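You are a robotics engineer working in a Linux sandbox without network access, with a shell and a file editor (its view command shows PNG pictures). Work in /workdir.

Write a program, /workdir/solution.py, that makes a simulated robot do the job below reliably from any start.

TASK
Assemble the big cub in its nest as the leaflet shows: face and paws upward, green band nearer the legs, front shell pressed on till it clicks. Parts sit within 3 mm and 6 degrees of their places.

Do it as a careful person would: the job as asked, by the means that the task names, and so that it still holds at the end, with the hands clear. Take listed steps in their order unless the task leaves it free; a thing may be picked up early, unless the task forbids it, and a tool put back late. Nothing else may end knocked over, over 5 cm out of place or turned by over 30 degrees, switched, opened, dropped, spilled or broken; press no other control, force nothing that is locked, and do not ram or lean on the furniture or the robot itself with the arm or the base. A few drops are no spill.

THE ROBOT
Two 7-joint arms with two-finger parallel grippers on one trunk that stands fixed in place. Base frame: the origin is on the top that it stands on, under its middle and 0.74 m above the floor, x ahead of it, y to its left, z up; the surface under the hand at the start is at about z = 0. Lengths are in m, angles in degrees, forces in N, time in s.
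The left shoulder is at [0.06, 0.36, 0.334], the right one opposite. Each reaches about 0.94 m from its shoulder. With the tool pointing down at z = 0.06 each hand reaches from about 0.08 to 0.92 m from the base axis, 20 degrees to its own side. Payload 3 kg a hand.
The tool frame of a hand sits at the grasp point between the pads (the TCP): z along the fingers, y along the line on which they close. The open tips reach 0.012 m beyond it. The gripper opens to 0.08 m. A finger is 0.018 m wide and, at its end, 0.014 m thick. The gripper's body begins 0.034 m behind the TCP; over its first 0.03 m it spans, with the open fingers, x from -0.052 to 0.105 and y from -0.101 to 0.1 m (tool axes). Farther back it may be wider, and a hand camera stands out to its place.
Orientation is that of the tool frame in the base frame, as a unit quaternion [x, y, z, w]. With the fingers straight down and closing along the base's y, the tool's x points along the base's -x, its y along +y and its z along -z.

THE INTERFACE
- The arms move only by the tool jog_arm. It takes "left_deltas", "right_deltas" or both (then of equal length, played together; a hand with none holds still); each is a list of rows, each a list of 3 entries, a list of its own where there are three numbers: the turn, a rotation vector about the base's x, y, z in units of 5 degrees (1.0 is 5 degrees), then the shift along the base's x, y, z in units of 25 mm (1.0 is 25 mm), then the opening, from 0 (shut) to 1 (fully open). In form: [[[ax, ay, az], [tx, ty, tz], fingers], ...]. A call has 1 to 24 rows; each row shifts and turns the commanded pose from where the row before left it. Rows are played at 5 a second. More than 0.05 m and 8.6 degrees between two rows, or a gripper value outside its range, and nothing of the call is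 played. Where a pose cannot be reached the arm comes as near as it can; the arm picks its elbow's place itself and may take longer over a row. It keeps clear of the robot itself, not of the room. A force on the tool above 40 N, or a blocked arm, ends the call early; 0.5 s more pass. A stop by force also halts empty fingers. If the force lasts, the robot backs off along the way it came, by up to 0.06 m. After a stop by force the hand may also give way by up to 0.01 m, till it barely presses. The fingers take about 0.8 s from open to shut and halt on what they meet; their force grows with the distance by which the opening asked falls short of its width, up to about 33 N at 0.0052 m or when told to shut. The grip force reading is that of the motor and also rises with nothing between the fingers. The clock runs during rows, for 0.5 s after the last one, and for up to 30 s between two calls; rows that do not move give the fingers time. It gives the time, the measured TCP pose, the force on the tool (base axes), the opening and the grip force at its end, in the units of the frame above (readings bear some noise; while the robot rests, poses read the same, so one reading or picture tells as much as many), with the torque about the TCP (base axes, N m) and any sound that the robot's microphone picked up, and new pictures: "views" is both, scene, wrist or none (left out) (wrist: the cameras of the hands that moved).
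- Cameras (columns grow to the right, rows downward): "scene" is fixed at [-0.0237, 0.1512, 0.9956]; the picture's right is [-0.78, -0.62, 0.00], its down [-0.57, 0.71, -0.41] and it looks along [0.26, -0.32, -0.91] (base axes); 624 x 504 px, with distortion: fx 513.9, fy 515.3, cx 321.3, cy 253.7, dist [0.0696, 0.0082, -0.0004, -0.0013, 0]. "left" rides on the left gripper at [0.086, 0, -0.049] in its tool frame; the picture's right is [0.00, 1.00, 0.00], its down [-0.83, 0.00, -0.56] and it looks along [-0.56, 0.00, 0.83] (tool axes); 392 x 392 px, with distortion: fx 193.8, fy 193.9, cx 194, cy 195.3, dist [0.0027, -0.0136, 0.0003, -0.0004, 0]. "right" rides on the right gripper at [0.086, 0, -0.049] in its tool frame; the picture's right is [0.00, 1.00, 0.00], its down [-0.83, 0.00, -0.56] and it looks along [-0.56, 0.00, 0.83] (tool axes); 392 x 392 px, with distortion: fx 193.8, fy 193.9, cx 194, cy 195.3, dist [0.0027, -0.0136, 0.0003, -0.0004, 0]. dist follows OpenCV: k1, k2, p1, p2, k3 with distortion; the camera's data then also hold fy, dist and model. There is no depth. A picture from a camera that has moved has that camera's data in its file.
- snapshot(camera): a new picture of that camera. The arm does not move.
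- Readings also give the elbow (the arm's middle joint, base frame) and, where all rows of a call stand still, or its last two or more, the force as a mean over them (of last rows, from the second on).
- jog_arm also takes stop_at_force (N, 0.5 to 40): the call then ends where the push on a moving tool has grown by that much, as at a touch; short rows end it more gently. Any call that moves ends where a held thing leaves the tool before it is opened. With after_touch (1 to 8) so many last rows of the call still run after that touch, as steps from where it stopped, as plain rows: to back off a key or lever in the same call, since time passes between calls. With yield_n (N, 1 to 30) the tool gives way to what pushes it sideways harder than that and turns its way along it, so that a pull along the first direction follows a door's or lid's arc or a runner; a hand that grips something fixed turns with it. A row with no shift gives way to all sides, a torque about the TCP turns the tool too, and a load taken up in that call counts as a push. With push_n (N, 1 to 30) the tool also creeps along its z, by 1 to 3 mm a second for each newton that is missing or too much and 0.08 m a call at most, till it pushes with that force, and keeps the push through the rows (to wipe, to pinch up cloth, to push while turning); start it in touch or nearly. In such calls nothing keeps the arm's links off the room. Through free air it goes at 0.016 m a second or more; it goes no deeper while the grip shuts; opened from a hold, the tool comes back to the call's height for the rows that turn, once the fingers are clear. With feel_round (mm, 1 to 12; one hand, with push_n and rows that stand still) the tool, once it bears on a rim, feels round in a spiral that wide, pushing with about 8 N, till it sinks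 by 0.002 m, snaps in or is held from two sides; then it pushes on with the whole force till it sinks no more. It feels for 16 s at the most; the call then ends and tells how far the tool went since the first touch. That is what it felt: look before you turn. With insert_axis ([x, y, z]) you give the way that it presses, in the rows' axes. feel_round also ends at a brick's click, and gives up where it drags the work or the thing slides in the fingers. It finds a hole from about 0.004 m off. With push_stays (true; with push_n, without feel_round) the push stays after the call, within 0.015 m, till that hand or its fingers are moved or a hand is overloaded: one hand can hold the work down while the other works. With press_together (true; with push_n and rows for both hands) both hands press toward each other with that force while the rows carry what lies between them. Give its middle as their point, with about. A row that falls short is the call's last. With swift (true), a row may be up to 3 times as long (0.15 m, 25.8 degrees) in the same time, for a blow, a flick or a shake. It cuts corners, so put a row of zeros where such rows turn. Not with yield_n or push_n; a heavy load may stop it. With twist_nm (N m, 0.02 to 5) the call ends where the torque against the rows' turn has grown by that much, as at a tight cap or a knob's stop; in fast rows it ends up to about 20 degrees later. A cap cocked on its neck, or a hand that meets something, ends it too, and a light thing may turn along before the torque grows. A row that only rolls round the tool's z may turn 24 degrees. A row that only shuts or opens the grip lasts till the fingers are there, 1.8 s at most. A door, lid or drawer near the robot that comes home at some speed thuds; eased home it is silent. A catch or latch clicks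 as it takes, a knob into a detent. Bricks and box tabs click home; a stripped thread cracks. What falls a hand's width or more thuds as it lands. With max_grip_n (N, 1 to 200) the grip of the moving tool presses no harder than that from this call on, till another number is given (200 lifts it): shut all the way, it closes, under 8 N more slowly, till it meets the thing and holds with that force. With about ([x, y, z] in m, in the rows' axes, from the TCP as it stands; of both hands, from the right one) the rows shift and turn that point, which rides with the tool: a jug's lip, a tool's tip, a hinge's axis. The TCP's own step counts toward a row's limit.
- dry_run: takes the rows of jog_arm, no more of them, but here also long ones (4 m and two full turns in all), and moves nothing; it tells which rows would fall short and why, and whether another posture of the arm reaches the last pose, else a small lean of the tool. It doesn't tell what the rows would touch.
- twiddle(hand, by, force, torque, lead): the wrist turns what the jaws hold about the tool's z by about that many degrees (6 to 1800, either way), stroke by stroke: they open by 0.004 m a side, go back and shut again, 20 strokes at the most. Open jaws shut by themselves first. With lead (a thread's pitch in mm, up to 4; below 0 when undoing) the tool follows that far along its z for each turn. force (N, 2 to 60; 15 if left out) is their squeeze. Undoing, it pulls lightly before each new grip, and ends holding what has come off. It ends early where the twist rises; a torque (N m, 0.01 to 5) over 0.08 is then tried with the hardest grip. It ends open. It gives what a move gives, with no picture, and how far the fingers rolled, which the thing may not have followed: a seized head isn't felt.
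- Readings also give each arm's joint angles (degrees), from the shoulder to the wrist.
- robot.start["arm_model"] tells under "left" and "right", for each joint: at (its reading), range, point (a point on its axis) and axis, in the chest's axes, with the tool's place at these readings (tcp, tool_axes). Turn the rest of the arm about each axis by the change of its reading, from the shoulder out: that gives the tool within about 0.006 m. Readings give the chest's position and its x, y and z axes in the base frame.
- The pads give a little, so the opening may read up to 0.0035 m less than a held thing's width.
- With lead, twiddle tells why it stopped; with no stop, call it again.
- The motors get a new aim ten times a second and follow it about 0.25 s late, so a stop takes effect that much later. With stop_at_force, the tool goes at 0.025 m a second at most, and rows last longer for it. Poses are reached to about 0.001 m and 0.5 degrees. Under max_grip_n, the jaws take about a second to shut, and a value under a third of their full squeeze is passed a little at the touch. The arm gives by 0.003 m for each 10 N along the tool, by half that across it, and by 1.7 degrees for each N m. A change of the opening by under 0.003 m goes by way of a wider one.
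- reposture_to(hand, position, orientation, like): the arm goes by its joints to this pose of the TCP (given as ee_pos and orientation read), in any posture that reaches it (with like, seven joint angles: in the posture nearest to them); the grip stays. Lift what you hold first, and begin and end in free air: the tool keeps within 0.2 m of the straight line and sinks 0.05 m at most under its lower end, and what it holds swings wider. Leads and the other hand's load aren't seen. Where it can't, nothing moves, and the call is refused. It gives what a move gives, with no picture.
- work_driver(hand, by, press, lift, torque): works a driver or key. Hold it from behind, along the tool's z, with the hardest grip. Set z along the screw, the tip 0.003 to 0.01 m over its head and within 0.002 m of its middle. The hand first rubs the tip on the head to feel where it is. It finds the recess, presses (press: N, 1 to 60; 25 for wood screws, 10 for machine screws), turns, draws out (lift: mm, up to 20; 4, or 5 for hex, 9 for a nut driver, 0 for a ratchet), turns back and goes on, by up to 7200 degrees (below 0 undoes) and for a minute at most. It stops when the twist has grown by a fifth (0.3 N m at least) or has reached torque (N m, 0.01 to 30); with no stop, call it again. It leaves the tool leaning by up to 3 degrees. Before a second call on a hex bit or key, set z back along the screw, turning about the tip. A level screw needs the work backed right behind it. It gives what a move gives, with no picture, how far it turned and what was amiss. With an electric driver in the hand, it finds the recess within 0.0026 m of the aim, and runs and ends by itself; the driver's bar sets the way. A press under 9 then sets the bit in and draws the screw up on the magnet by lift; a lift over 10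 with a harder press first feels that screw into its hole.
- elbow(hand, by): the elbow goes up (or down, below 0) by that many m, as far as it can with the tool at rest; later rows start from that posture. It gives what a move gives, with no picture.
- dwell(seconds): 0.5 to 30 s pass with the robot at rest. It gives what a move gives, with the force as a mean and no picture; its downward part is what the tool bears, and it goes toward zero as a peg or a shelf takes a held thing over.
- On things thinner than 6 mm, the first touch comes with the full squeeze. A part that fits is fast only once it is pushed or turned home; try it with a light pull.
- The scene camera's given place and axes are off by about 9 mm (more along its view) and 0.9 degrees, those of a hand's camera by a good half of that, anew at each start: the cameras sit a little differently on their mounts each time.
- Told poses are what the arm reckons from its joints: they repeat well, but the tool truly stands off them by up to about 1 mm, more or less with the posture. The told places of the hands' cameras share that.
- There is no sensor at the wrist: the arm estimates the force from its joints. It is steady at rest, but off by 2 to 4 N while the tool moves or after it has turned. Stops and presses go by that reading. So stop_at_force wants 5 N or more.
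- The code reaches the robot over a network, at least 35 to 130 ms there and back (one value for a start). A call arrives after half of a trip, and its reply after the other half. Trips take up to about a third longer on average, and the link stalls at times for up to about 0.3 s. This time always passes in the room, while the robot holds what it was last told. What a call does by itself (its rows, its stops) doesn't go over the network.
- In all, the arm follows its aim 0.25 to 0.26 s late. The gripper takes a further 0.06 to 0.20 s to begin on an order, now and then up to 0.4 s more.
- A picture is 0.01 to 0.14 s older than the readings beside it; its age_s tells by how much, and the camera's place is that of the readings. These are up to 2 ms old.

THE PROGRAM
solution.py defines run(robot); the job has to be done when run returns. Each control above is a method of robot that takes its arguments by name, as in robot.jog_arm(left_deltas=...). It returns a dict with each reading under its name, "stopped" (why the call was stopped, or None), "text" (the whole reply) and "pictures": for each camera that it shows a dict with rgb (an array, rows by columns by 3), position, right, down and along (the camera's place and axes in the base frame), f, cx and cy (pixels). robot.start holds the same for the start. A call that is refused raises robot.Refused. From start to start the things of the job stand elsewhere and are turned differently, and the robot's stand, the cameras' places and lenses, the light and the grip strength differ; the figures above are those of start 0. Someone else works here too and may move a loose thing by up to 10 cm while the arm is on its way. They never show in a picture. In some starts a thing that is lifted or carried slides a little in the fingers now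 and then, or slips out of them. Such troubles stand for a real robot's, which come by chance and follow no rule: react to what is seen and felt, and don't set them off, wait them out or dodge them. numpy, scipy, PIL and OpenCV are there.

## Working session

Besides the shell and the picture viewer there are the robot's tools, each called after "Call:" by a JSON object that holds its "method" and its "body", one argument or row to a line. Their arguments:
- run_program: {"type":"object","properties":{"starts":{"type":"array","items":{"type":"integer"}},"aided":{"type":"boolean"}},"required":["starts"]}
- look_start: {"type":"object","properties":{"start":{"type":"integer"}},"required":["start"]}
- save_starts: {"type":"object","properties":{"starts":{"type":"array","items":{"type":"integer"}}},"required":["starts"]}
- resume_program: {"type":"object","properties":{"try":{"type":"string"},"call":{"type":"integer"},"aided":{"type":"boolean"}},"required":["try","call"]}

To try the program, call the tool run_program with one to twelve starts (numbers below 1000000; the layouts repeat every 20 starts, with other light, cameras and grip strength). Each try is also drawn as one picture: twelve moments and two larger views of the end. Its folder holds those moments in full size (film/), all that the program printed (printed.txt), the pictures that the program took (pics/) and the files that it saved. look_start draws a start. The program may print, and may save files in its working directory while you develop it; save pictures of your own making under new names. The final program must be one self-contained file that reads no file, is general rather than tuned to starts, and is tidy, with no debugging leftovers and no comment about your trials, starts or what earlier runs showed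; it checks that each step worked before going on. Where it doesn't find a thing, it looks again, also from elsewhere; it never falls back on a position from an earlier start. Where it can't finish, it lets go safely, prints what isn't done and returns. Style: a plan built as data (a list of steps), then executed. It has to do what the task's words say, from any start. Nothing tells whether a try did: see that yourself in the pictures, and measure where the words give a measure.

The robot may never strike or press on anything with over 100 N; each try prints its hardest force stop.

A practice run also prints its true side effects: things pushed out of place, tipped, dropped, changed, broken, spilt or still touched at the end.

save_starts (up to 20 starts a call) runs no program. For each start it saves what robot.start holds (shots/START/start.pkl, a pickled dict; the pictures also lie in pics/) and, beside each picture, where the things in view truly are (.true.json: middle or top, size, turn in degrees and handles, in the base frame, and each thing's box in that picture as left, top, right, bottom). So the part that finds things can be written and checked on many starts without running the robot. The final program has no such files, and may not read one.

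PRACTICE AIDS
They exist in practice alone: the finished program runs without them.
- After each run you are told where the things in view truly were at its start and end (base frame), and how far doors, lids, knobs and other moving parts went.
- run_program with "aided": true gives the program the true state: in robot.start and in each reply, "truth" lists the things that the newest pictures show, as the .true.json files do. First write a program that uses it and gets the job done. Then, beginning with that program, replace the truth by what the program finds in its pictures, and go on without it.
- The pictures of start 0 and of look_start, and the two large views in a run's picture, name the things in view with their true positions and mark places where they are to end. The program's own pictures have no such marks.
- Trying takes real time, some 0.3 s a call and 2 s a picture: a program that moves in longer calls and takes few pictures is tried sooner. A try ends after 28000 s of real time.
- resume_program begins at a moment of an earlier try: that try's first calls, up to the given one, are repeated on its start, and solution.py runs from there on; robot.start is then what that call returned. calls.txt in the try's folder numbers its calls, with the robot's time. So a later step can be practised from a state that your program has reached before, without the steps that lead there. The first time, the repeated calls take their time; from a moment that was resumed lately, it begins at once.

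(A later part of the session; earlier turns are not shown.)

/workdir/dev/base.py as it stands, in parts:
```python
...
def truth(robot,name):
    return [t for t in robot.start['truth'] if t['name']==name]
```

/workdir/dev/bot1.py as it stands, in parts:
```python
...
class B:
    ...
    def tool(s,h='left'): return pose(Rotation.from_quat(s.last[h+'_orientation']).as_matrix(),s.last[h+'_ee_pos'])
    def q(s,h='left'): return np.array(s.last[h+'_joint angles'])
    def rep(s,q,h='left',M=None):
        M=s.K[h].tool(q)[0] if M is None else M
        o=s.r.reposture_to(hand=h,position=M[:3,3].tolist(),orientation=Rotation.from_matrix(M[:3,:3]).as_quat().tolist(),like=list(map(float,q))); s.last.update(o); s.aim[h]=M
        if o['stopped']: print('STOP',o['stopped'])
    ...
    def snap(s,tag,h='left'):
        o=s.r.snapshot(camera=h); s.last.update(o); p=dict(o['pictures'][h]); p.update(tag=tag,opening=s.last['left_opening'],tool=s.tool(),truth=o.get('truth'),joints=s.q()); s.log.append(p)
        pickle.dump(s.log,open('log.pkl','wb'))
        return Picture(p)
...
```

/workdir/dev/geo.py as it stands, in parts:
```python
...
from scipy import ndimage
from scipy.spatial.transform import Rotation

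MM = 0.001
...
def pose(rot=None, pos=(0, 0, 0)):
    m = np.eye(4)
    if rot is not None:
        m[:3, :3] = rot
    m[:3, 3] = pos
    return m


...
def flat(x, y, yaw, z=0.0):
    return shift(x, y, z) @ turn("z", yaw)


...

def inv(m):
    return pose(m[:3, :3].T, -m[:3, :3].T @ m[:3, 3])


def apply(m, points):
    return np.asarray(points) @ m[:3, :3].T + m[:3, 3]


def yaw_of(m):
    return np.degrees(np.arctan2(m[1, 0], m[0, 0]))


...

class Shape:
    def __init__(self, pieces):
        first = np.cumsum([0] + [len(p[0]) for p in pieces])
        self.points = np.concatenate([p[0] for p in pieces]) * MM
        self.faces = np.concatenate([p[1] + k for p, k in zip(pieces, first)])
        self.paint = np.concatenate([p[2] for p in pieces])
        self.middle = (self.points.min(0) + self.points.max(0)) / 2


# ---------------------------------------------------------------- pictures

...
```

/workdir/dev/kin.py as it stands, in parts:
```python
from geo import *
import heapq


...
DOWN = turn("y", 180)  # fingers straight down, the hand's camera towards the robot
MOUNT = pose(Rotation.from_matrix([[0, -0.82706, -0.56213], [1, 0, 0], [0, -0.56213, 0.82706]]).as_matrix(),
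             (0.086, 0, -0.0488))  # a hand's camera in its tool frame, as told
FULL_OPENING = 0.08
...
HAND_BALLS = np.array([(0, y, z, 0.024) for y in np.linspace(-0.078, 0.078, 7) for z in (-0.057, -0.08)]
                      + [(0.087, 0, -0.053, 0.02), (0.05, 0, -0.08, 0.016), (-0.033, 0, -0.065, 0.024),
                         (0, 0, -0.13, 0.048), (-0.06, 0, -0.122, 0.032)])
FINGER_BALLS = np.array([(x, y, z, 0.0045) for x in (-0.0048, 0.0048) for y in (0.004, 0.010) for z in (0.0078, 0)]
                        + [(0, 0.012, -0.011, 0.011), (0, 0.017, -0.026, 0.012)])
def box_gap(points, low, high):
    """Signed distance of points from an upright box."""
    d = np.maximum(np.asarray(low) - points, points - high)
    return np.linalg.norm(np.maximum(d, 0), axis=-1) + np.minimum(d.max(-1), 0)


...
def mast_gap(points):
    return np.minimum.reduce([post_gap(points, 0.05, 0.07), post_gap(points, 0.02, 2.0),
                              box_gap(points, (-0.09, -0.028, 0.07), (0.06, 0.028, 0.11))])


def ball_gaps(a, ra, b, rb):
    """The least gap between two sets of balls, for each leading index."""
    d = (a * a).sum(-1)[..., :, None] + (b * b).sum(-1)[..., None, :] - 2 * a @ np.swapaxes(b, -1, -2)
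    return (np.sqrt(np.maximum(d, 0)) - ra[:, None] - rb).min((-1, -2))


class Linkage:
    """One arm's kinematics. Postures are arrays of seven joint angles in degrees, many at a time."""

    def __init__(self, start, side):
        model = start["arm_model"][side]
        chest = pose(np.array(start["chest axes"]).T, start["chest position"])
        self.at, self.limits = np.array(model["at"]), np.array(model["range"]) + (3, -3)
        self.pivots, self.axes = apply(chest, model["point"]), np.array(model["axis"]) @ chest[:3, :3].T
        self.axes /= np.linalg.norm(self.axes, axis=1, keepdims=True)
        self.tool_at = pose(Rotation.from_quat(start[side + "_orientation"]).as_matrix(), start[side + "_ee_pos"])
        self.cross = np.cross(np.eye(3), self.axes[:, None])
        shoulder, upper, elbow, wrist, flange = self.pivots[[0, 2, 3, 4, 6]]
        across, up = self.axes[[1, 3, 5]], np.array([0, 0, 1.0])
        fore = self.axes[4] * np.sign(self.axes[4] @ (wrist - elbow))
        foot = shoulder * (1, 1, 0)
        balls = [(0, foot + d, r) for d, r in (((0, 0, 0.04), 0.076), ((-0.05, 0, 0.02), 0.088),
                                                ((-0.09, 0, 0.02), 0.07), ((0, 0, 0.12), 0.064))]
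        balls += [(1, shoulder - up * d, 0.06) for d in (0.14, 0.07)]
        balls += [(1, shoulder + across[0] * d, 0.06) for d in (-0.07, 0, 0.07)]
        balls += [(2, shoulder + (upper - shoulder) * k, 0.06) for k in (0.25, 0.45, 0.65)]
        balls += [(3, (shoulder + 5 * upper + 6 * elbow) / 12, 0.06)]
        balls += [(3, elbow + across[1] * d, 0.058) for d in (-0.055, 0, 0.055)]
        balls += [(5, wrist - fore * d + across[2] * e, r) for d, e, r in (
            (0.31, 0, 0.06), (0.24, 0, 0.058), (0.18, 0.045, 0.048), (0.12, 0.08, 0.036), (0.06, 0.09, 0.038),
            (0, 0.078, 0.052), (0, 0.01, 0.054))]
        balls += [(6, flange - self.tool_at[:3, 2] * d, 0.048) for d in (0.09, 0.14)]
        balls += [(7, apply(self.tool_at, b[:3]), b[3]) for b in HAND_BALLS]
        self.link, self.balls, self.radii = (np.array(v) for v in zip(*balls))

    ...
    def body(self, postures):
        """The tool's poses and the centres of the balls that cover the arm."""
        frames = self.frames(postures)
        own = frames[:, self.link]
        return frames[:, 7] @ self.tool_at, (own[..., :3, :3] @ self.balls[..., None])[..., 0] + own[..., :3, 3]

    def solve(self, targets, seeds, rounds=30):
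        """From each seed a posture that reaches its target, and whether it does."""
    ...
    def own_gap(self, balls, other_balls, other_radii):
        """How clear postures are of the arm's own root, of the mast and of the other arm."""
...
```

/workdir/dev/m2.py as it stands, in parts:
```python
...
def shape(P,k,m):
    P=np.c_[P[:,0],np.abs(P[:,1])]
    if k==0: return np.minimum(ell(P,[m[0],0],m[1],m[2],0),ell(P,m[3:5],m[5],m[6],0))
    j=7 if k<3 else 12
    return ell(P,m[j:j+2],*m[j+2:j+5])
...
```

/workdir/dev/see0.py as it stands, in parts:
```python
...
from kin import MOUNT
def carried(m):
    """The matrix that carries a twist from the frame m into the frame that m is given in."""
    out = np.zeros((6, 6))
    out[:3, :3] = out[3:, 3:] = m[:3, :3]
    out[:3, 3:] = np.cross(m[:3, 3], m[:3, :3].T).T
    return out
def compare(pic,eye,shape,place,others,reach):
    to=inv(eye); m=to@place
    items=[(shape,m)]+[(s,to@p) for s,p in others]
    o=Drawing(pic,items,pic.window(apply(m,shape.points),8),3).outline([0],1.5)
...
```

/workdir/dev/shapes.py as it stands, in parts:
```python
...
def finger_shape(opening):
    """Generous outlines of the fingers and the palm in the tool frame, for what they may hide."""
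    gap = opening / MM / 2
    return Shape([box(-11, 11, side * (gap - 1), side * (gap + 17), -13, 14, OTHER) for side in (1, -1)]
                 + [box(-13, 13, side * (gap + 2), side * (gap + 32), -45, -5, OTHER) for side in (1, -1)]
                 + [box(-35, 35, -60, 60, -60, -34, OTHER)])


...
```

View /workdir/runs/009_start6/film.png

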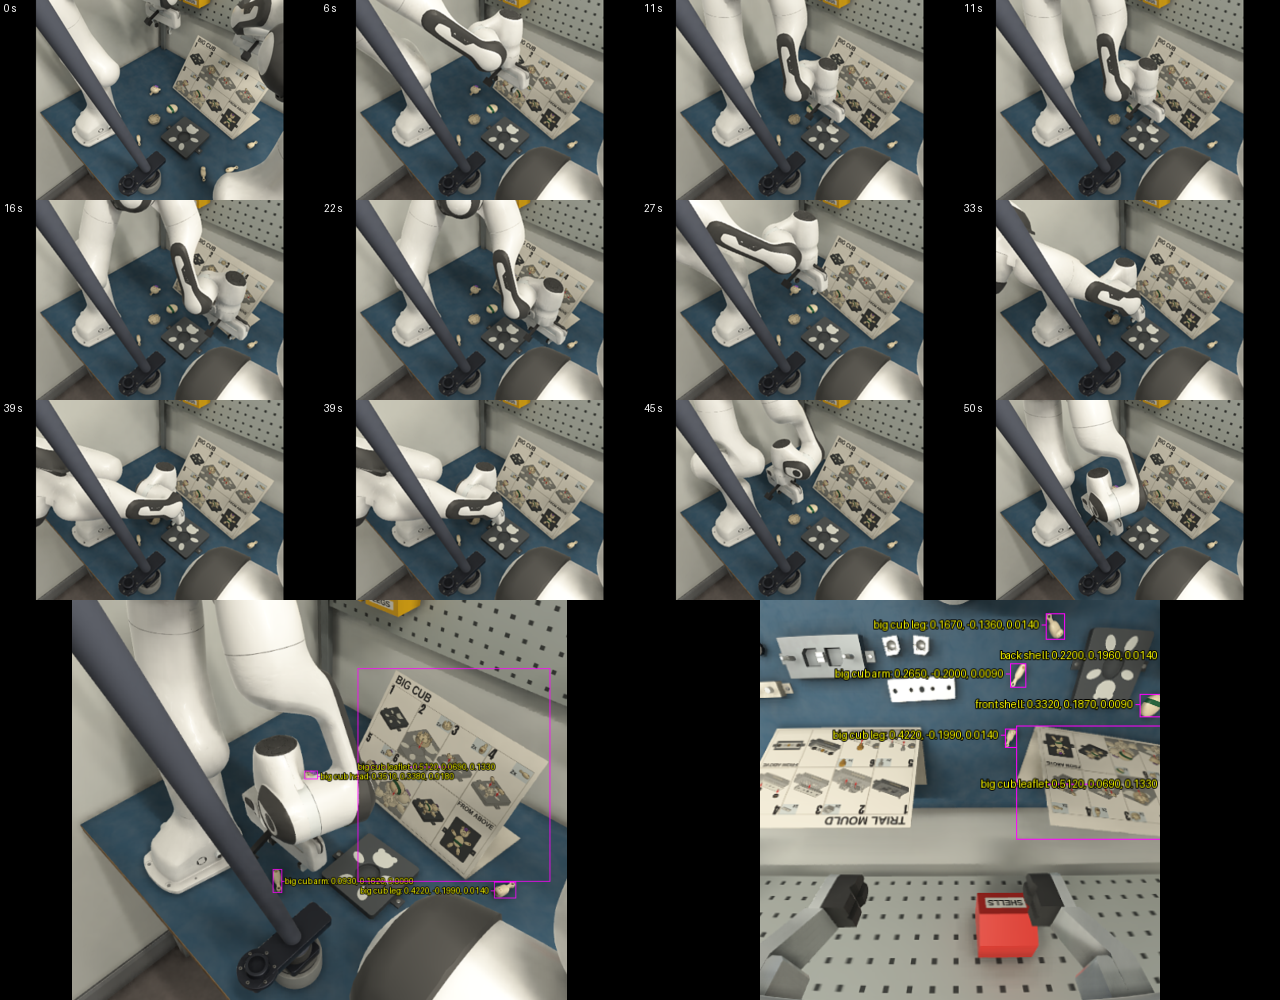

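```bash
cd /workdir; python3 - <<'E'
import pickle,json,glob,numpy as np
T={}
for n in range(20):
    s=pickle.load(open(f'shots/{n}/start.pkl','rb'))
    th={}
    for f in glob.glob(f'shots/{n}/pics/*.true.json'):
        for t in json.load(open(f))['things']: th[(t['name'],tuple(t['centre']))]=t
    T[n]=list(th.values())
    L=[t for t in T[n] if 'leaflet' in t['name']]
    print(n,s['left_ee_pos'],s['right_ee_pos'],[(t['centre'][:2],t['yaw']) for t in L])
    print('    ',[(t['name'].replace('big cub ',''),t['centre'][:2],round(t['yaw']+90)) for t in T[n] if 'leaflet' not in t['name']])
print({(t['name'],tuple(t['size'])) for v in T.values() for t in v})
pickle.dump(T,open('dev/truth.pkl','wb'))
E
```

```text
0 [0.5596, 0.1063, 0.2602] [0.5659, -0.346, 0.2487] [([0.554, -0.072], -88.0), ([0.539, -0.72], -90.0)]
     [('back shell', [0.269, 0.138], -58), ('arm', [0.404, 0.064], -16), ('arm', [0.122, -0.251], 263), ('leg', [0.342, -0.203], 97), ('leg', [0.364, -0.286], 117), ('head', [0.211, -0.186], 207), ('front shell', [0.391, 0.147], -28), ('top plate', [0.345, -0.495], 3), ('cavity insert', [0.255, -0.487], -6), ('cavity insert', [0.255, -0.555], 8)]
1 [0.5099, 0.2316, 0.2459] [0.4459, -0.1916, 0.2464] [([0.519, 0.067], -89.0)]
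     [('back shell', [0.257, 0.204], 44), ('arm', [0.277, -0.219], 66), ('arm', [0.115, -0.084], 129), ('leg', [0.199, -0.157], 131), ('leg', [0.361, -0.16], 3), ('head', [0.25, 0.318], 179), ('front shell', [0.362, 0.121], -9), ('top plate', [0.295, -0.445], 3)]
2 [0.5392, 0.1861, 0.2976] [0.5327, -0.3277, 0.3316] [([0.548, -0.095], -83.0)]
     [('back shell', [0.155, 0.099], 25), ('arm', [0.223, -0.103], 180), ('arm', [0.142, -0.016], 203), ('leg', [0.36, -0.156], 259), ('leg', [0.253, -0.251], -38), ('front shell', [0.379, 0.121], 92), ('top plate', [0.345, -0.495], 3)]
3 [0.5225, 0.1852, 0.3147] [0.4538, -0.1717, 0.3319] [([0.556, -0.021], -101.0)]
     [('back shell', [0.149, 0.113], -1), ('arm', [0.271, -0.173], 202), ('arm', [0.19, -0.062], -13), ('leg', [0.342, -0.176], 220), ('leg', [0.39, -0.301], 224), ('head', [0.311, 0.31], 257), ('front shell', [0.365, 0.205], -5), ('top plate', [0.345, -0.445], 3)]
4 [0.452, 0.3288, 0.3244] [0.5203, -0.1571, 0.3001] [([0.487, 0.09], -91.0)]
     [('back shell', [0.153, 0.162], 9), ('arm', [0.152, -0.167], 116), ('arm', [0.318, -0.062], 157), ('leg', [0.308, -0.125], 155), ('leg', [0.238, -0.125], 1), ('head', [0.111, 0.012], 246), ('front shell', [0.319, 0.201], -24)]
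5 [0.5525, 0.2053, 0.2811] [0.4958, -0.2692, 0.2805] [([0.507, 0.123], -96.0), ([0.489, -0.67], -90.0)]
     [('back shell', [0.125, 0.179], 1), ('arm', [0.087, -0.032], 105), ('leg', [0.335, -0.112], -45), ('leg', [0.376, -0.179], -39), ('head', [0.201, 0.375], 153), ('front shell', [0.331, 0.187], -6)]
6 [0.5044, 0.4219, 0.2795] [0.538, -0.0482, 0.3116] [([0.512, 0.069], -98.0)]
     [('back shell', [0.22, 0.196], -14), ('arm', [0.265, -0.2], 153), ('arm', [0.093, 0.162], 56), ('leg', [0.167, -0.136], 43), ('leg', [0.422, -0.199], 166), ('head', [0.351, 0.338], 7), ('front shell', [0.332, 0.187], -15)]
7 [0.505, 0.2423, 0.2477] [0.4726, -0.1101, 0.2674] [([0.55, -0.031], -95.0)]
     [('back shell', [0.259, 0.25], 158), ('arm', [0.205, 0.009], 146), ('leg', [0.232, -0.097], 11), ('leg', [0.39, -0.187], 220), ('head', [0.241, 0.348], 240), ('front shell', [0.4, 0.273], -8), ('top plate', [0.345, -0.395], 3)]
8 [0.5546, 0.111, 0.3043] [0.4515, -0.3288, 0.3212] [([0.532, 0.054], -97.0)]
     [('back shell', [0.259, 0.142], 31), ('arm', [0.096, -0.234], 252), ('arm', [0.291, -0.291], -19), ('leg', [0.216, -0.154], -23), ('leg', [0.403, -0.269], 226), ('head', [0.175, 0.012], 246), ('front shell', [0.357, 0.162], -20), ('top plate', [0.345, -0.495], 3), ('cavity insert', [0.255, -0.487], -6), ('cavity insert', [0.255, -0.555], 8)]
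9 [0.5631, 0.3663, 0.2776] [0.5404, -0.0889, 0.2491] [([0.575, 0.107], -91.0)]
     [('back shell', [0.265, 0.204], 12), ('arm', [0.406, 0.01], -49), ('arm', [0.394, -0.098], 183), ('leg', [0.237, -0.058], -58), ('leg', [0.315, -0.062], 38), ('head', [0.181, 0.189], 254), ('front shell', [0.354, 0.222], -14), ('top plate', [0.345, -0.395], 3)]
10 [0.5428, 0.1743, 0.2772] [0.5368, -0.2222, 0.3059] [([0.575, 0.022], -84.0)]
     [('back shell', [0.281, 0.166], 2), ('arm', [0.243, -0.173], 188), ('arm', [0.113, -0.06], 95), ('leg', [0.414, -0.191], 101), ('leg', [0.354, -0.252], 200), ('head', [0.364, 0.2], 173), ('front shell', [0.403, 0.113], 192), ('top plate', [0.345, -0.495], 3)]
11 [0.4756, 0.2912, 0.3353] [0.5077, -0.1369, 0.3434] [([0.557, 0.128], -93.0)]
     [('back shell', [0.225, 0.265], 16), ('arm', [0.17, -0.072], 58), ('arm', [0.388, -0.241], 102), ('leg', [0.399, -0.008], 105), ('leg', [0.413, -0.147], 237), ('head', [0.366, 0.328], -49), ('front shell', [0.385, 0.23], 145)]
12 [0.4899, 0.4593, 0.3066] [0.4842, -0.0315, 0.3433] [([0.562, 0.184], -88.0)]
     [('back shell', [0.15, 0.219], 210), ('arm', [0.288, -0.169], 194), ('arm', [0.4, 0.054], 82), ('leg', [0.295, -0.005], 76), ('leg', [0.395, -0.067], 151), ('head', [0.336, 0.375], 241), ('front shell', [0.381, 0.276], 17)]
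13 [0.4882, 0.3063, 0.3435] [0.4744, -0.1022, 0.2553] [([0.525, -0.004], -97.0)]
     [('back shell', [0.124, 0.198], 41), ('arm', [0.258, -0.236], 164), ('arm', [0.359, -0.112], 149), ('leg', [0.341, -0.056], 195), ('leg', [0.192, -0.119], 71), ('head', [0.108, 0.029], 20), ('front shell', [0.313, 0.243], 62), ('top plate', [0.295, -0.395], 3)]
14 [0.5623, 0.1882, 0.269] [0.4546, -0.1698, 0.2634] [([0.561, 0.01], -94.0)]
     [('back shell', [0.195, 0.129], 25), ('arm', [0.393, -0.12], 79), ('leg', [0.256, -0.132], 17), ('leg', [0.322, -0.226], 90), ('head', [0.367, 0.327], -51), ('front shell', [0.383, 0.171], -32), ('top plate', [0.345, -0.445], 3)]
15 [0.4799, 0.0716, 0.2742] [0.3738, -0.3094, 0.3006] [([0.402, -0.082], -85.0)]
     [('back shell', [0.112, 0.13], 18), ('arm', [0.2, -0.213], 262), ('arm', [0.0, -0.194], 94), ('leg', [0.107, -0.171], -80), ('leg', [0.246, -0.279], 255), ('head', [0.007, 0.121], 17), ('top plate', [0.195, -0.495], 3)]
16 [0.5242, 0.1962, 0.312] [0.4774, -0.2483, 0.2788] [([0.515, -0.071], -93.0)]
     [('back shell', [0.112, 0.085], 11), ('arm', [0.198, -0.12], -36), ('arm', [0.321, -0.102], 198), ('leg', [0.335, -0.151], -18), ('leg', [0.278, -0.221], 267), ('head', [0.029, 0.112], 262), ('front shell', [0.311, 0.22], -31), ('top plate', [0.295, -0.445], 3), ('cavity insert', [0.205, -0.437], -6)]
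17 [0.5122, 0.2254, 0.2909] [0.5308, -0.1777, 0.2687] [([0.528, -0.046], -100.0)]
     [('back shell', [0.246, 0.207], 28), ('arm', [0.125, 0.019], 110), ('arm', [0.183, -0.24], 249), ('leg', [0.275, -0.085], -27), ('leg', [0.329, -0.183], 11), ('head', [0.092, 0.224], -9), ('front shell', [0.339, 0.163], 37)]
18 [0.5161, 0.2156, 0.2442] [0.5491, -0.1692, 0.3246] [([0.53, 0.021], -88.0)]
     [('back shell', [0.098, 0.152], 12), ('arm', [0.353, -0.052], -64), ('arm', [0.345, -0.143], 251), ('leg', [0.274, -0.113], 101), ('leg', [0.192, -0.195], 25), ('head', [0.428, 0.296], -12), ('front shell', [0.356, 0.178], 4)]
19 [0.5305, 0.3606, 0.3127] [0.4771, -0.0904, 0.3056] [([0.543, 0.127], -89.0)]
     [('back shell', [0.216, 0.264], 44), ('arm', [0.381, -0.078], -70), ('arm', [0.193, -0.175], -56), ('leg', [0.3, -0.058], 232), ('leg', [0.335, -0.151], 4), ('head', [0.287, 0.361], 266), ('front shell', [0.381, 0.288], -48), ('top plate', [0.345, -0.395], 3)]
{('back shell', (0.05, 0.058, 0.027)), ('big cub leg', (0.02, 0.054, 0.027)), ('cavity insert', (0.034, 0.034, 0.022)), ('top plate', (0.17, 0.052, 0.014)), ('front shell', (0.05, 0.058, 0.017)), ('trial mould leaflet', (0.42, 0.193, 0.265)), ('big cub leaflet', (0.42, 0.193, 0.265)), ('big cub head', (0.051, 0.063, 0.035)), ('big cub arm', (0.017, 0.053, 0.018))}
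```

```bash
cd /workdir/dev; python3 - <<'E'
import re
s=open('geo.py').read()
s=s.replace('''        self.middle = (self.points.min(0) + self.points.max(0)) / 2
''','''        self.middle = (self.points.min(0) + self.points.max(0)) / 2
        skin = np.concatenate([self.points, self.points[self.faces].mean(1)])
        self.cloud, self.sketch = thinned(skin, 3 * MM), thinned(skin, 9 * MM)
''').replace('''class Shape:''','''def thinned(points, cell):
    """In each cell of a grid, the point that lies farthest out."""
    points = points[np.argsort(-np.linalg.norm(points - points.mean(0), axis=1))]
    return points[np.unique(np.floor(points / cell), axis=0, return_index=True)[1]]


class Shape:''').replace('''def inv(m):''','''def carried(m):
    """The matrix that carries a twist from the frame m into the frame that m is given in."""
    out = np.zeros((6, 6))
    out[:3, :3] = out[3:, 3:] = m[:3, :3]
    out[:3, 3:] = np.cross(m[:3, 3], m[:3, :3].T).T
    return out


def inv(m):''').replace('''def apply(m, points):
    return np.asarray(points) @ m[:3, :3].T + m[:3, 3]
''','''def apply(m, points):
    """Points moved by a pose, or by each of many."""
    return np.asarray(points) @ m[:3, :3].T + m[:3, 3] if m.ndim == 2 else \\
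        points @ np.swapaxes(m[:, :3, :3], 1, 2) + m[:, None, :3, 3]
''').replace('''from scipy.spatial.transform import Rotation
''','''from scipy.sparse.csgraph import dijkstra
from scipy.spatial import cKDTree
from scipy.spatial.transform import Rotation
''')
open('geo.py','w').write(s)
s=open('kin.py').read().replace('import heapq\n','')
open('kin.py','w').write(s)
E
cat > room.py <<'E'
from kin import *
from shapes import *


class Trouble(Exception):
    """Something did not go as it should; the step may be tried again."""


class Room:
    """What the arms must keep off: the table, boxes (pose, low corner, high corner) and clouds of points."""

    def __init__(self):
        self.boxes = {"side wall": (np.eye(4), (-1, 0.56, -1), (2, 2, 2)),
                      "not seen yet": (np.eye(4), (0.4, -2, -1), (2, 2, 2)),
                      "tall things": (np.eye(4), (-1, -2, -1), (2, 2, 0.1))}
        self.clouds = {}

    def survey(self, without=()):
        """A function that tells, for sets of balls, how near each set comes to anything but the named things."""
        boxes = [(inv(m), low, high) for name, (m, low, high) in self.boxes.items() if name not in without]
        clouds = [cloud for name, cloud in self.clouds.items() if name not in without]
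        tree = cKDTree(np.concatenate(clouds + [[(0, 0, -1)]]))

        def gap(centres, radii):
            gaps = np.minimum.reduce([centres[..., 2]] + [box_gap(apply(m, centres), *size) for m, *size in boxes])
            low = centres[..., 2] - radii < tree.maxes[2] + 0.02
            gaps[low] = np.minimum(gaps[low], tree.query(centres[low], distance_upper_bound=0.08)[0])
            return (gaps - radii).min(-1)
        return gap


LEVERS = np.radians([0.55, 0.55, 0.4, 0.45, 0.25, 0.25, 0.11])  # how far a degree of each joint moves the hand


def between(a, b, step):
    count = int(np.abs(b - a) @ LEVERS / step) + 2
    return np.linspace(a, b, count)


def find_route(linkage, slack, start, goal, keep_low, rng):
    """Postures that lead from start to goal by straight, clear moves of the joints."""
    ends = np.array([start, goal])
    tools, least = linkage.tool(ends), np.minimum(slack(ends) - 0.001, 0)
    mixes = np.repeat([0, 0.25, 0.5, 0.75, 1], 6)
    seeds = start + mixes[:, None] * (goal - start)
    targets = linkage.tool(seeds)
    upright = np.array([flat(m[0, 3], m[1, 3], yaw_of(m @ DOWN)) @ DOWN for m in targets])
    targets[6:-6] = upright[6:-6]
    targets[:, 2, 3] = np.interp(mixes, (0, 1), tools[:, 2, 3]) + np.tile([0.0, 0.02, 0.04, 0.08, 0.16, 0.28], 5)
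    nodes, verdicts = ends, {}
    for count in (60, 200, 400, 0):
        found, reached = linkage.solve(targets, seeds, 15)
        found = found[reached]
        nodes = np.concatenate([nodes, found[slack(found) > 0]]) if len(found) else nodes
        lengths = (np.abs(nodes[:, None] - nodes) / ([1] * 6 + [2])).max(2) + 0.1 * np.abs(nodes[:, None] - nodes).sum(2)
        heights = linkage.tool(nodes)[:, 2, 3]
        costs = (lengths + 15) * (1 + (heights[:, None] + heights) * (10 if keep_low else 0.5))
        for _ in range(150):
            for (i, j), clear in verdicts.items():
                costs[i, j] = costs[j, i] = costs[i, j] if clear else 0
            before = dijkstra(costs, indices=0, return_predecessors=True)[1]
            if before[1] < 0:
                break
            path = [1]
            while path[0] != 0:
                path.insert(0, before[path[0]])
            for i, j in zip(path, path[1:]):
                if (i, j) not in verdicts:
                    line = between(nodes[i], nodes[j], 0.012)
                    away = np.abs(line[:, None] - ends) @ LEVERS
                    allowed = (least * np.clip(1.5 - away / 0.06, 0, 1)).min(1)
                    verdicts[i, j] = verdicts[j, i] = bool((slack(line[2::5]) >= allowed[2::5]).all()
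                                                           if len(line) > 9 else True) and (slack(line) >= allowed).all()
                if not verdicts[i, j]:
                    break
            else:
                return nodes[path]
        seeds = start + rng.uniform(0, 1, (count, 1)) * (goal - start) + rng.normal(0, count ** 0.5 * 2, (count, 7))
        seeds = np.clip(seeds, *linkage.limits.T)
        targets = np.array([flat(np.clip(m[0, 3], 0.05, 0.35), m[1, 3], yaw_of(m @ DOWN), rng.uniform(0.08, 0.5)) @ DOWN
                            for m in linkage.tool(seeds)]) if count else None
    raise Trouble("found no clear route for the arm")
E
cat > hands.py <<'E'
from room import *


# ---------------------------------------------------------------- the hands

class Look(Picture):
    """A picture from a hand's camera, with what the hand itself hides in it."""

    def __init__(self, data, hand):
        super().__init__(data)
        self.hand, self.tool = hand, self.told @ inv(MOUNT)
        self.fingers = [(finger_shape(hand.read("opening")), self.tool)]

    @property
    def eye(self):
        return self.told @ self.hand.correction


class Hand:
    """One arm: where it is, where it may go, and its moves."""

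    CLEAR = 0.008  # the room that a moving hand leaves round itself

    def __init__(self, robot, side, readings, room):
        self.robot, self.side, self.readings, self.room = robot, side, readings, room
        self.linkage = Linkage(robot.start, side)
        self.other = None
        self.aim, self.opening = self.tool, FULL_OPENING  # as last ordered
        self.correction, self.calibrated = np.eye(4), False  # from the camera's told pose to its true one
        self.load = np.zeros((0, 3))  # points of what it holds, in the tool frame
        self.rng = np.random.default_rng(0)
        self.sign = 1 if side == "left" else -1

    def read(self, name):
        return np.array(self.readings[f"{self.side}_{name}"])

    @property
    def tool(self):
        return pose(Rotation.from_quat(self.read("orientation")).as_matrix(), self.read("ee_pos"))

    @property
    def posture(self):
        return self.read("joint angles")

    def call(self, control, **arguments):
        try:
            reply = getattr(self.robot, control)(**arguments)
        except self.robot.Refused as refusal:
            raise Trouble(f"the robot refused {control}: {refusal}") from refusal
        self.readings.update(reply)
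        return reply

    def look(self):
        return Look(self.call("snapshot", camera=self.side)["pictures"][self.side], self)

    # -- where it may go

    def tool_slack(self, gap, tools, opening, load, margin):
        """How much more room than they need the hand, the fingers and the load have at these tool poses."""
        fingers = np.concatenate([FINGER_BALLS * (1, side, 1, 1) + (0, side * opening / 2, 0, 0) for side in (1, -1)])
        small = np.concatenate([fingers, np.c_[load, 0 * load[:, 0]]])
        centres, palm = apply(tools, small[:, :3]), apply(tools, HAND_BALLS[:, :3])
        feet = [hand.linkage for hand in (self, self.other)]
        feet = [np.concatenate([getattr(k, what)[k.link == 0] for k in feet]) for what in ("balls", "radii")]
        whole, radii = np.concatenate([centres, palm], 1), np.r_[small[:, 3], HAND_BALLS[:, 3]]
        return np.minimum.reduce([gap(centres, small[:, 3]) - margin, gap(palm, HAND_BALLS[:, 3]) - 0.005,
                                  (mast_gap(whole) - radii).min(1), ball_gaps(whole, radii, *feet) - 0.005])

    def arm_slack(self, gap, postures):
        """The same for the arm's links, and the tool's poses."""
        tools, balls = self.linkage.body(postures)
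        links = (self.linkage.link >= 2) & (self.linkage.link < 7)
        other = self.other.linkage
        return np.minimum(gap(balls[:, links], self.linkage.radii[links]) - 0.012,
                          self.linkage.own_gap(balls, other.body(self.other.posture)[1][0], other.radii)), tools

    def postures_for(self, chains):
        """For each chain of tool poses the best posture to begin it in, and its cost (infinite where none will do)."""
        chains, tries, kin = np.array(chains), 24, self.linkage
        reach = chains[:, 0, :2, 3] - kin.pivots[0, :2]
        bearing = np.repeat(np.degrees(np.arctan2(reach[:, 1], reach[:, 0])) * kin.axes[0, 2], tries)
        seeds = np.tile([0.0, 10, 0, 150, 0, 25, 0], (len(bearing), 1))
        swivel = np.tile(np.r_[0, 0, self.rng.uniform(-60, 60, tries - 2)], len(chains))
        seeds[:, 0], seeds[:, 2] = bearing - swivel, swivel
        seeds[:, 4] = np.tile(np.r_[[0] * 12, self.rng.uniform(-160, 160, tries - 12)], len(chains))
        seeds[:, 6] = np.tile([-130, 40], len(seeds) // 2)
        gap, cost, first = self.room.survey(), np.zeros(len(seeds)), None
        for k in range(chains.shape[1]):
            live = np.isfinite(cost)
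            if not live.any():
                break
            found, reached = kin.solve(np.repeat(chains[:, k], tries, 0)[live], seeds[live], 15 if k else 30)
            slack = self.arm_slack(gap, found)[0]
            spare = np.minimum(found - kin.limits[:, 0], kin.limits[:, 1] - found)
            own = 1500 * np.maximum(0.045 - slack, 0) + 2 * np.maximum((10, 10, 10, 6, 10, 10, 12) - spare, 0).sum(1)
            own += 0.3 * (np.abs(found[:, 2]) + np.abs(found[:, 4])) if k == 0 else 0
            own += 0.5 * np.maximum(np.abs(found - seeds[live]).max(1) - 20, 0) if k else 0
            cost[live] += np.where(reached & (slack > 0), own, np.inf)
            seeds[live] = found
            first = seeds.copy() if first is None else first
        cost = (cost + 0.01 * np.abs(first - self.posture).sum(1)).reshape(-1, tries)
        best = cost.argmin(1)
        rows = np.arange(len(chains))
        return first.reshape(-1, tries, 7)[rows, best], cost[rows, best]

    # -- moves

    def travel(self, aim, posture):
        """Goes through free air, by a planned route, to a tool pose in the given posture."""
        gap = self.room.survey()

        def slack(postures):
            links, tools = self.arm_slack(gap, postures)
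            return np.minimum(links - 0.02, self.tool_slack(gap, tools, float(self.read("opening")), self.load, self.CLEAR))

        route = find_route(self.linkage, slack, self.posture, posture, len(self.load) > 0, self.rng)
        stops = [stop for a, b in zip(route, route[1:]) for stop in np.linspace(
            a, b, int((np.abs(b - a) / ([45] * 6 + [200])).max()) + 2)[1:]]
        for stop, tool in zip(stops, [*self.linkage.tool(stops)[:-1], aim]):
            reply = self.call("reposture_to", hand=self.side, position=tool[:3, 3].tolist(), like=stop.tolist(),
                              orientation=Rotation.from_matrix(tool[:3, :3]).as_quat().tolist())
            self.aim = self.tool if reply["stopped"] else tool
            if reply["stopped"] or np.abs(self.posture - stop).max() > 12:
                raise Trouble(f"the {self.side} arm left its route: {reply['stopped']}")

    def rows(self, aim, step):
        offset = aim[:3, 3] - self.aim[:3, 3]
        spin = Rotation.from_matrix(aim[:3, :3] @ self.aim[:3, :3].T).as_rotvec(degrees=True)
        count = min(int(max(np.linalg.norm(offset) / step, np.linalg.norm(spin) / 6)) + 1, 20)
        return [[(spin / 5 / count).tolist(), (offset / 0.025 / count).tolist(), self.opening / FULL_OPENING]] * count

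    def glide(self, aim=None, opening=None, step=0.015, rest=0, **options):
        """A short straight move, then some rows at rest. Tells why it was stopped, if it was."""
        aim = self.aim if aim is None else aim
        self.opening = self.opening if opening is None else float(min(opening, FULL_OPENING))
        rows = self.rows(aim, step) + self.rows(self.aim, step) * rest
        stopped = self.call("jog_arm", **{f"{self.side}_deltas": rows}, views="none", **options)["stopped"]
        self.aim = self.tool if stopped else aim
        return stopped

    def reaches(self, aim):
        reply = self.call("dry_run", **{f"{self.side}_deltas": self.rows(aim, 0.015)})
        return "fall short" not in reply["text"]
E
cat > t1.py <<'E'
from hands import *
import pickle,time
class Fake:
    Refused=KeyError
    def __init__(s,n): s.start=pickle.load(open(f'../shots/{n}/start.pkl','rb'))
    def reposture_to(s,hand,position,like,orientation):
        print('  rep',np.round(position,3),np.round(like)); return {hand+'_ee_pos':position,hand+'_orientation':orientation,hand+'_joint angles':like,'stopped':None}
r=Fake(6); rd=dict(r.start); room=Room(); L,R=[Hand(r,s,rd,room) for s in('left','right')]; L.other,R.other=R,L
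for h in(L,R):
    M=flat(0.33,0.36*h.sign,0,0.55)@DOWN; q,ok=h.linkage.solve(M,[0,-40,0,130,0,90,0]); h.call('reposture_to',hand=h.side,position=M[:3,3].tolist(),like=q[0],orientation=[0,1,0,0])
del room.boxes['tall things']
for h,x,y,yaw in((L,0.24,0.03,0),(L,0.24,0.03,70),(L,0.24,0.03,150),(L,0.167,-0.136,43),(L,0.22,0.196,-14),(L,0.22,0.0,-14),(L,0.0,-0.194,94),(R,0.093,0.162,56)):
    t=time.time(); ch=[[flat(x,y,yaw,z)@DOWN for z in(0.05,0.013)]]
    q,c=h.postures_for(ch); print(h.side,x,y,yaw,q.round(),c,time.time()-t); t=time.time()
    if np.isfinite(c[0]):
        try: h.travel(ch[0][0],q[0])
        except Trouble as e: print(e)
    print(time.time()-t)
E
python3 t1.py
```

```text
  rep [0.33 0.36 0.55] [ -0. -48.   0. 128.   0. 100.   0.]
  rep [ 0.33 -0.36  0.55] [  0. -48.  -0. 128.   0. 101.  -0.]
left 0.24 0.03 0 [[ 63.  13.  -1. 159.   1.   9.  61.]] [3.71358717] 0.028062820434570312
found no clear route for the arm
0.4713449478149414
left 0.24 0.03 70 [[ 98.  16. -28. 157.  38.  12. 104.]] [24.319612] 0.009120941162109375
found no clear route for the arm
0.33410048484802246
left 0.24 0.03 150 [[  59.   13.    2.  159.   -3.    8. -147.]] [5.25432631] 0.012639522552490234
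found no clear route for the arm
0.3329756259918213
left 0.167 -0.136 43 [[ 84.  25.  -6. 135.   7.  21. 116.]] [70.01865656] 0.01600050926208496
found no clear route for the arm
0.3510894775390625
left 0.22 0.196 -14 [[  30.   15.   27.  157.  144.  -11. -102.]] [58.14296781] 0.015549898147583008
found no clear route for the arm
0.330233097076416
left 0.22 0.0 -14 [[ 68.  14.  -1. 156.   2.  10.  51.]] [3.87780513] 0.01591014862060547
found no clear route for the arm
0.3334999084472656
left 0.0 -0.194 94 [[  91.   30.    5.  125.   -6.   26. -166.]] [inf] 0.01386880874633789
1.6689300537109375e-06
right 0.093 0.162 56 [[112.  29. -23. 130.  27.  25.  12.]] [inf] 0.013658761978149414
1.9073486328125e-06
```

```bash
cd /workdir/dev; sed -i "s/^del room.boxes\['tall things'\]/del room.boxes['tall things']; room.boxes['not seen yet']=(np.eye(4),(0.5,-2,-1),(2,2,2))/" t1.py; python3 t1.py
```

```text
  rep [0.33 0.36 0.55] [ -0. -48.   0. 128.   0. 100.   0.]
  rep [ 0.33 -0.36  0.55] [  0. -48.  -0. 128.   0. 101.  -0.]
left 0.24 0.03 0 [[ 63.  13.  -1. 159.   1.   9.  61.]] [3.71358717] 0.011301279067993164
  rep [0.382 0.171 0.383] [ 32. -33.  -1. 143.  -1.  70.  31.]
  rep [0.24 0.03 0.21] [ 64. -18.  -3. 159.  -2.  40.  63.]
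  rep [0.24 0.03 0.05] [ 63.  13.  -1. 159.   1.   9.  61.]
0.05593228340148926
left 0.24 0.03 70 [[104.  17. -33. 156.  43.  13. 100.]] [24.55498925] 0.007079124450683594
  rep [0.24 0.03 0.05] [104.  17. -33. 156.  43.  13. 100.]
0.019302845001220703
left 0.24 0.03 150 [[  64.   13.   -2.  159.    3.    8. -150.]] [5.07432192] 0.01181173324584961
  rep [0.241 0.034 0.044] [ 84.  15. -17. 157.  23.  11. -25.]
  rep [0.24 0.03 0.05] [  64.   13.   -2.  159.    3.    8. -150.]
0.02044224739074707
left 0.167 -0.136 43 [[  19.   43.   54.  130.  -61.   39. -198.]] [48.87414008] 0.02007913589477539
  rep [0.24 0.03 0.13] [  66.   -4.   -5.  161.   -1.   24. -148.]
  rep [ 0.206 -0.019  0.046] [  43.   19.   24.  145.  -31.   31. -173.]
  rep [ 0.167 -0.136  0.05 ] [  19.   43.   54.  130.  -61.   39. -198.]
0.1162567138671875
left 0.22 0.196 -14 [[  58.   15.  -21.  156. -151.  -11. -185.]] [56.68304911] 0.023190021514892578
  rep [ 0.167 -0.136  0.13 ] [   9.   35.   67.  133.  -49.   44. -206.]
  rep [ 0.22  -0.069  0.043] [  33.   26.   31.  140.  -86.   23. -195.]
  rep [0.236 0.042 0.043] [  57.   17.   -5.  148. -124.    2. -183.]
  rep [0.22  0.196 0.09 ] [  81.    9.  -41.  156. -161.  -18. -172.]
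  rep [0.22  0.196 0.05 ] [  58.   15.  -21.  156. -151.  -11. -185.]
0.17276692390441895
left 0.22 0.0 -14 [[ 68.  14.  -1. 156.   2.  10.  51.]] [5.27459286] 0.019706010818481445
  rep [0.215 0.096 0.048] [  60.   15.  -16.  156. -113.   -6. -126.]
  rep [0.227 0.029 0.053] [ 63.  15. -11. 156. -75.  -1. -67.]
  rep [0.235 0.001 0.054] [ 65.  14.  -6. 156. -37.   5.  -8.]
  rep [0.22 0.   0.05] [ 68.  14.  -1. 156.   2.  10.  51.]
0.033757925033569336
left 0.0 -0.194 94 [[  91.   30.    5.  125.   -6.   26. -166.]] [inf] 0.02524113655090332
2.384185791015625e-06
right 0.093 0.162 56 [[112.  29. -23. 130.  27.  25.  12.]] [inf] 0.022019624710083008
3.814697265625e-06
```

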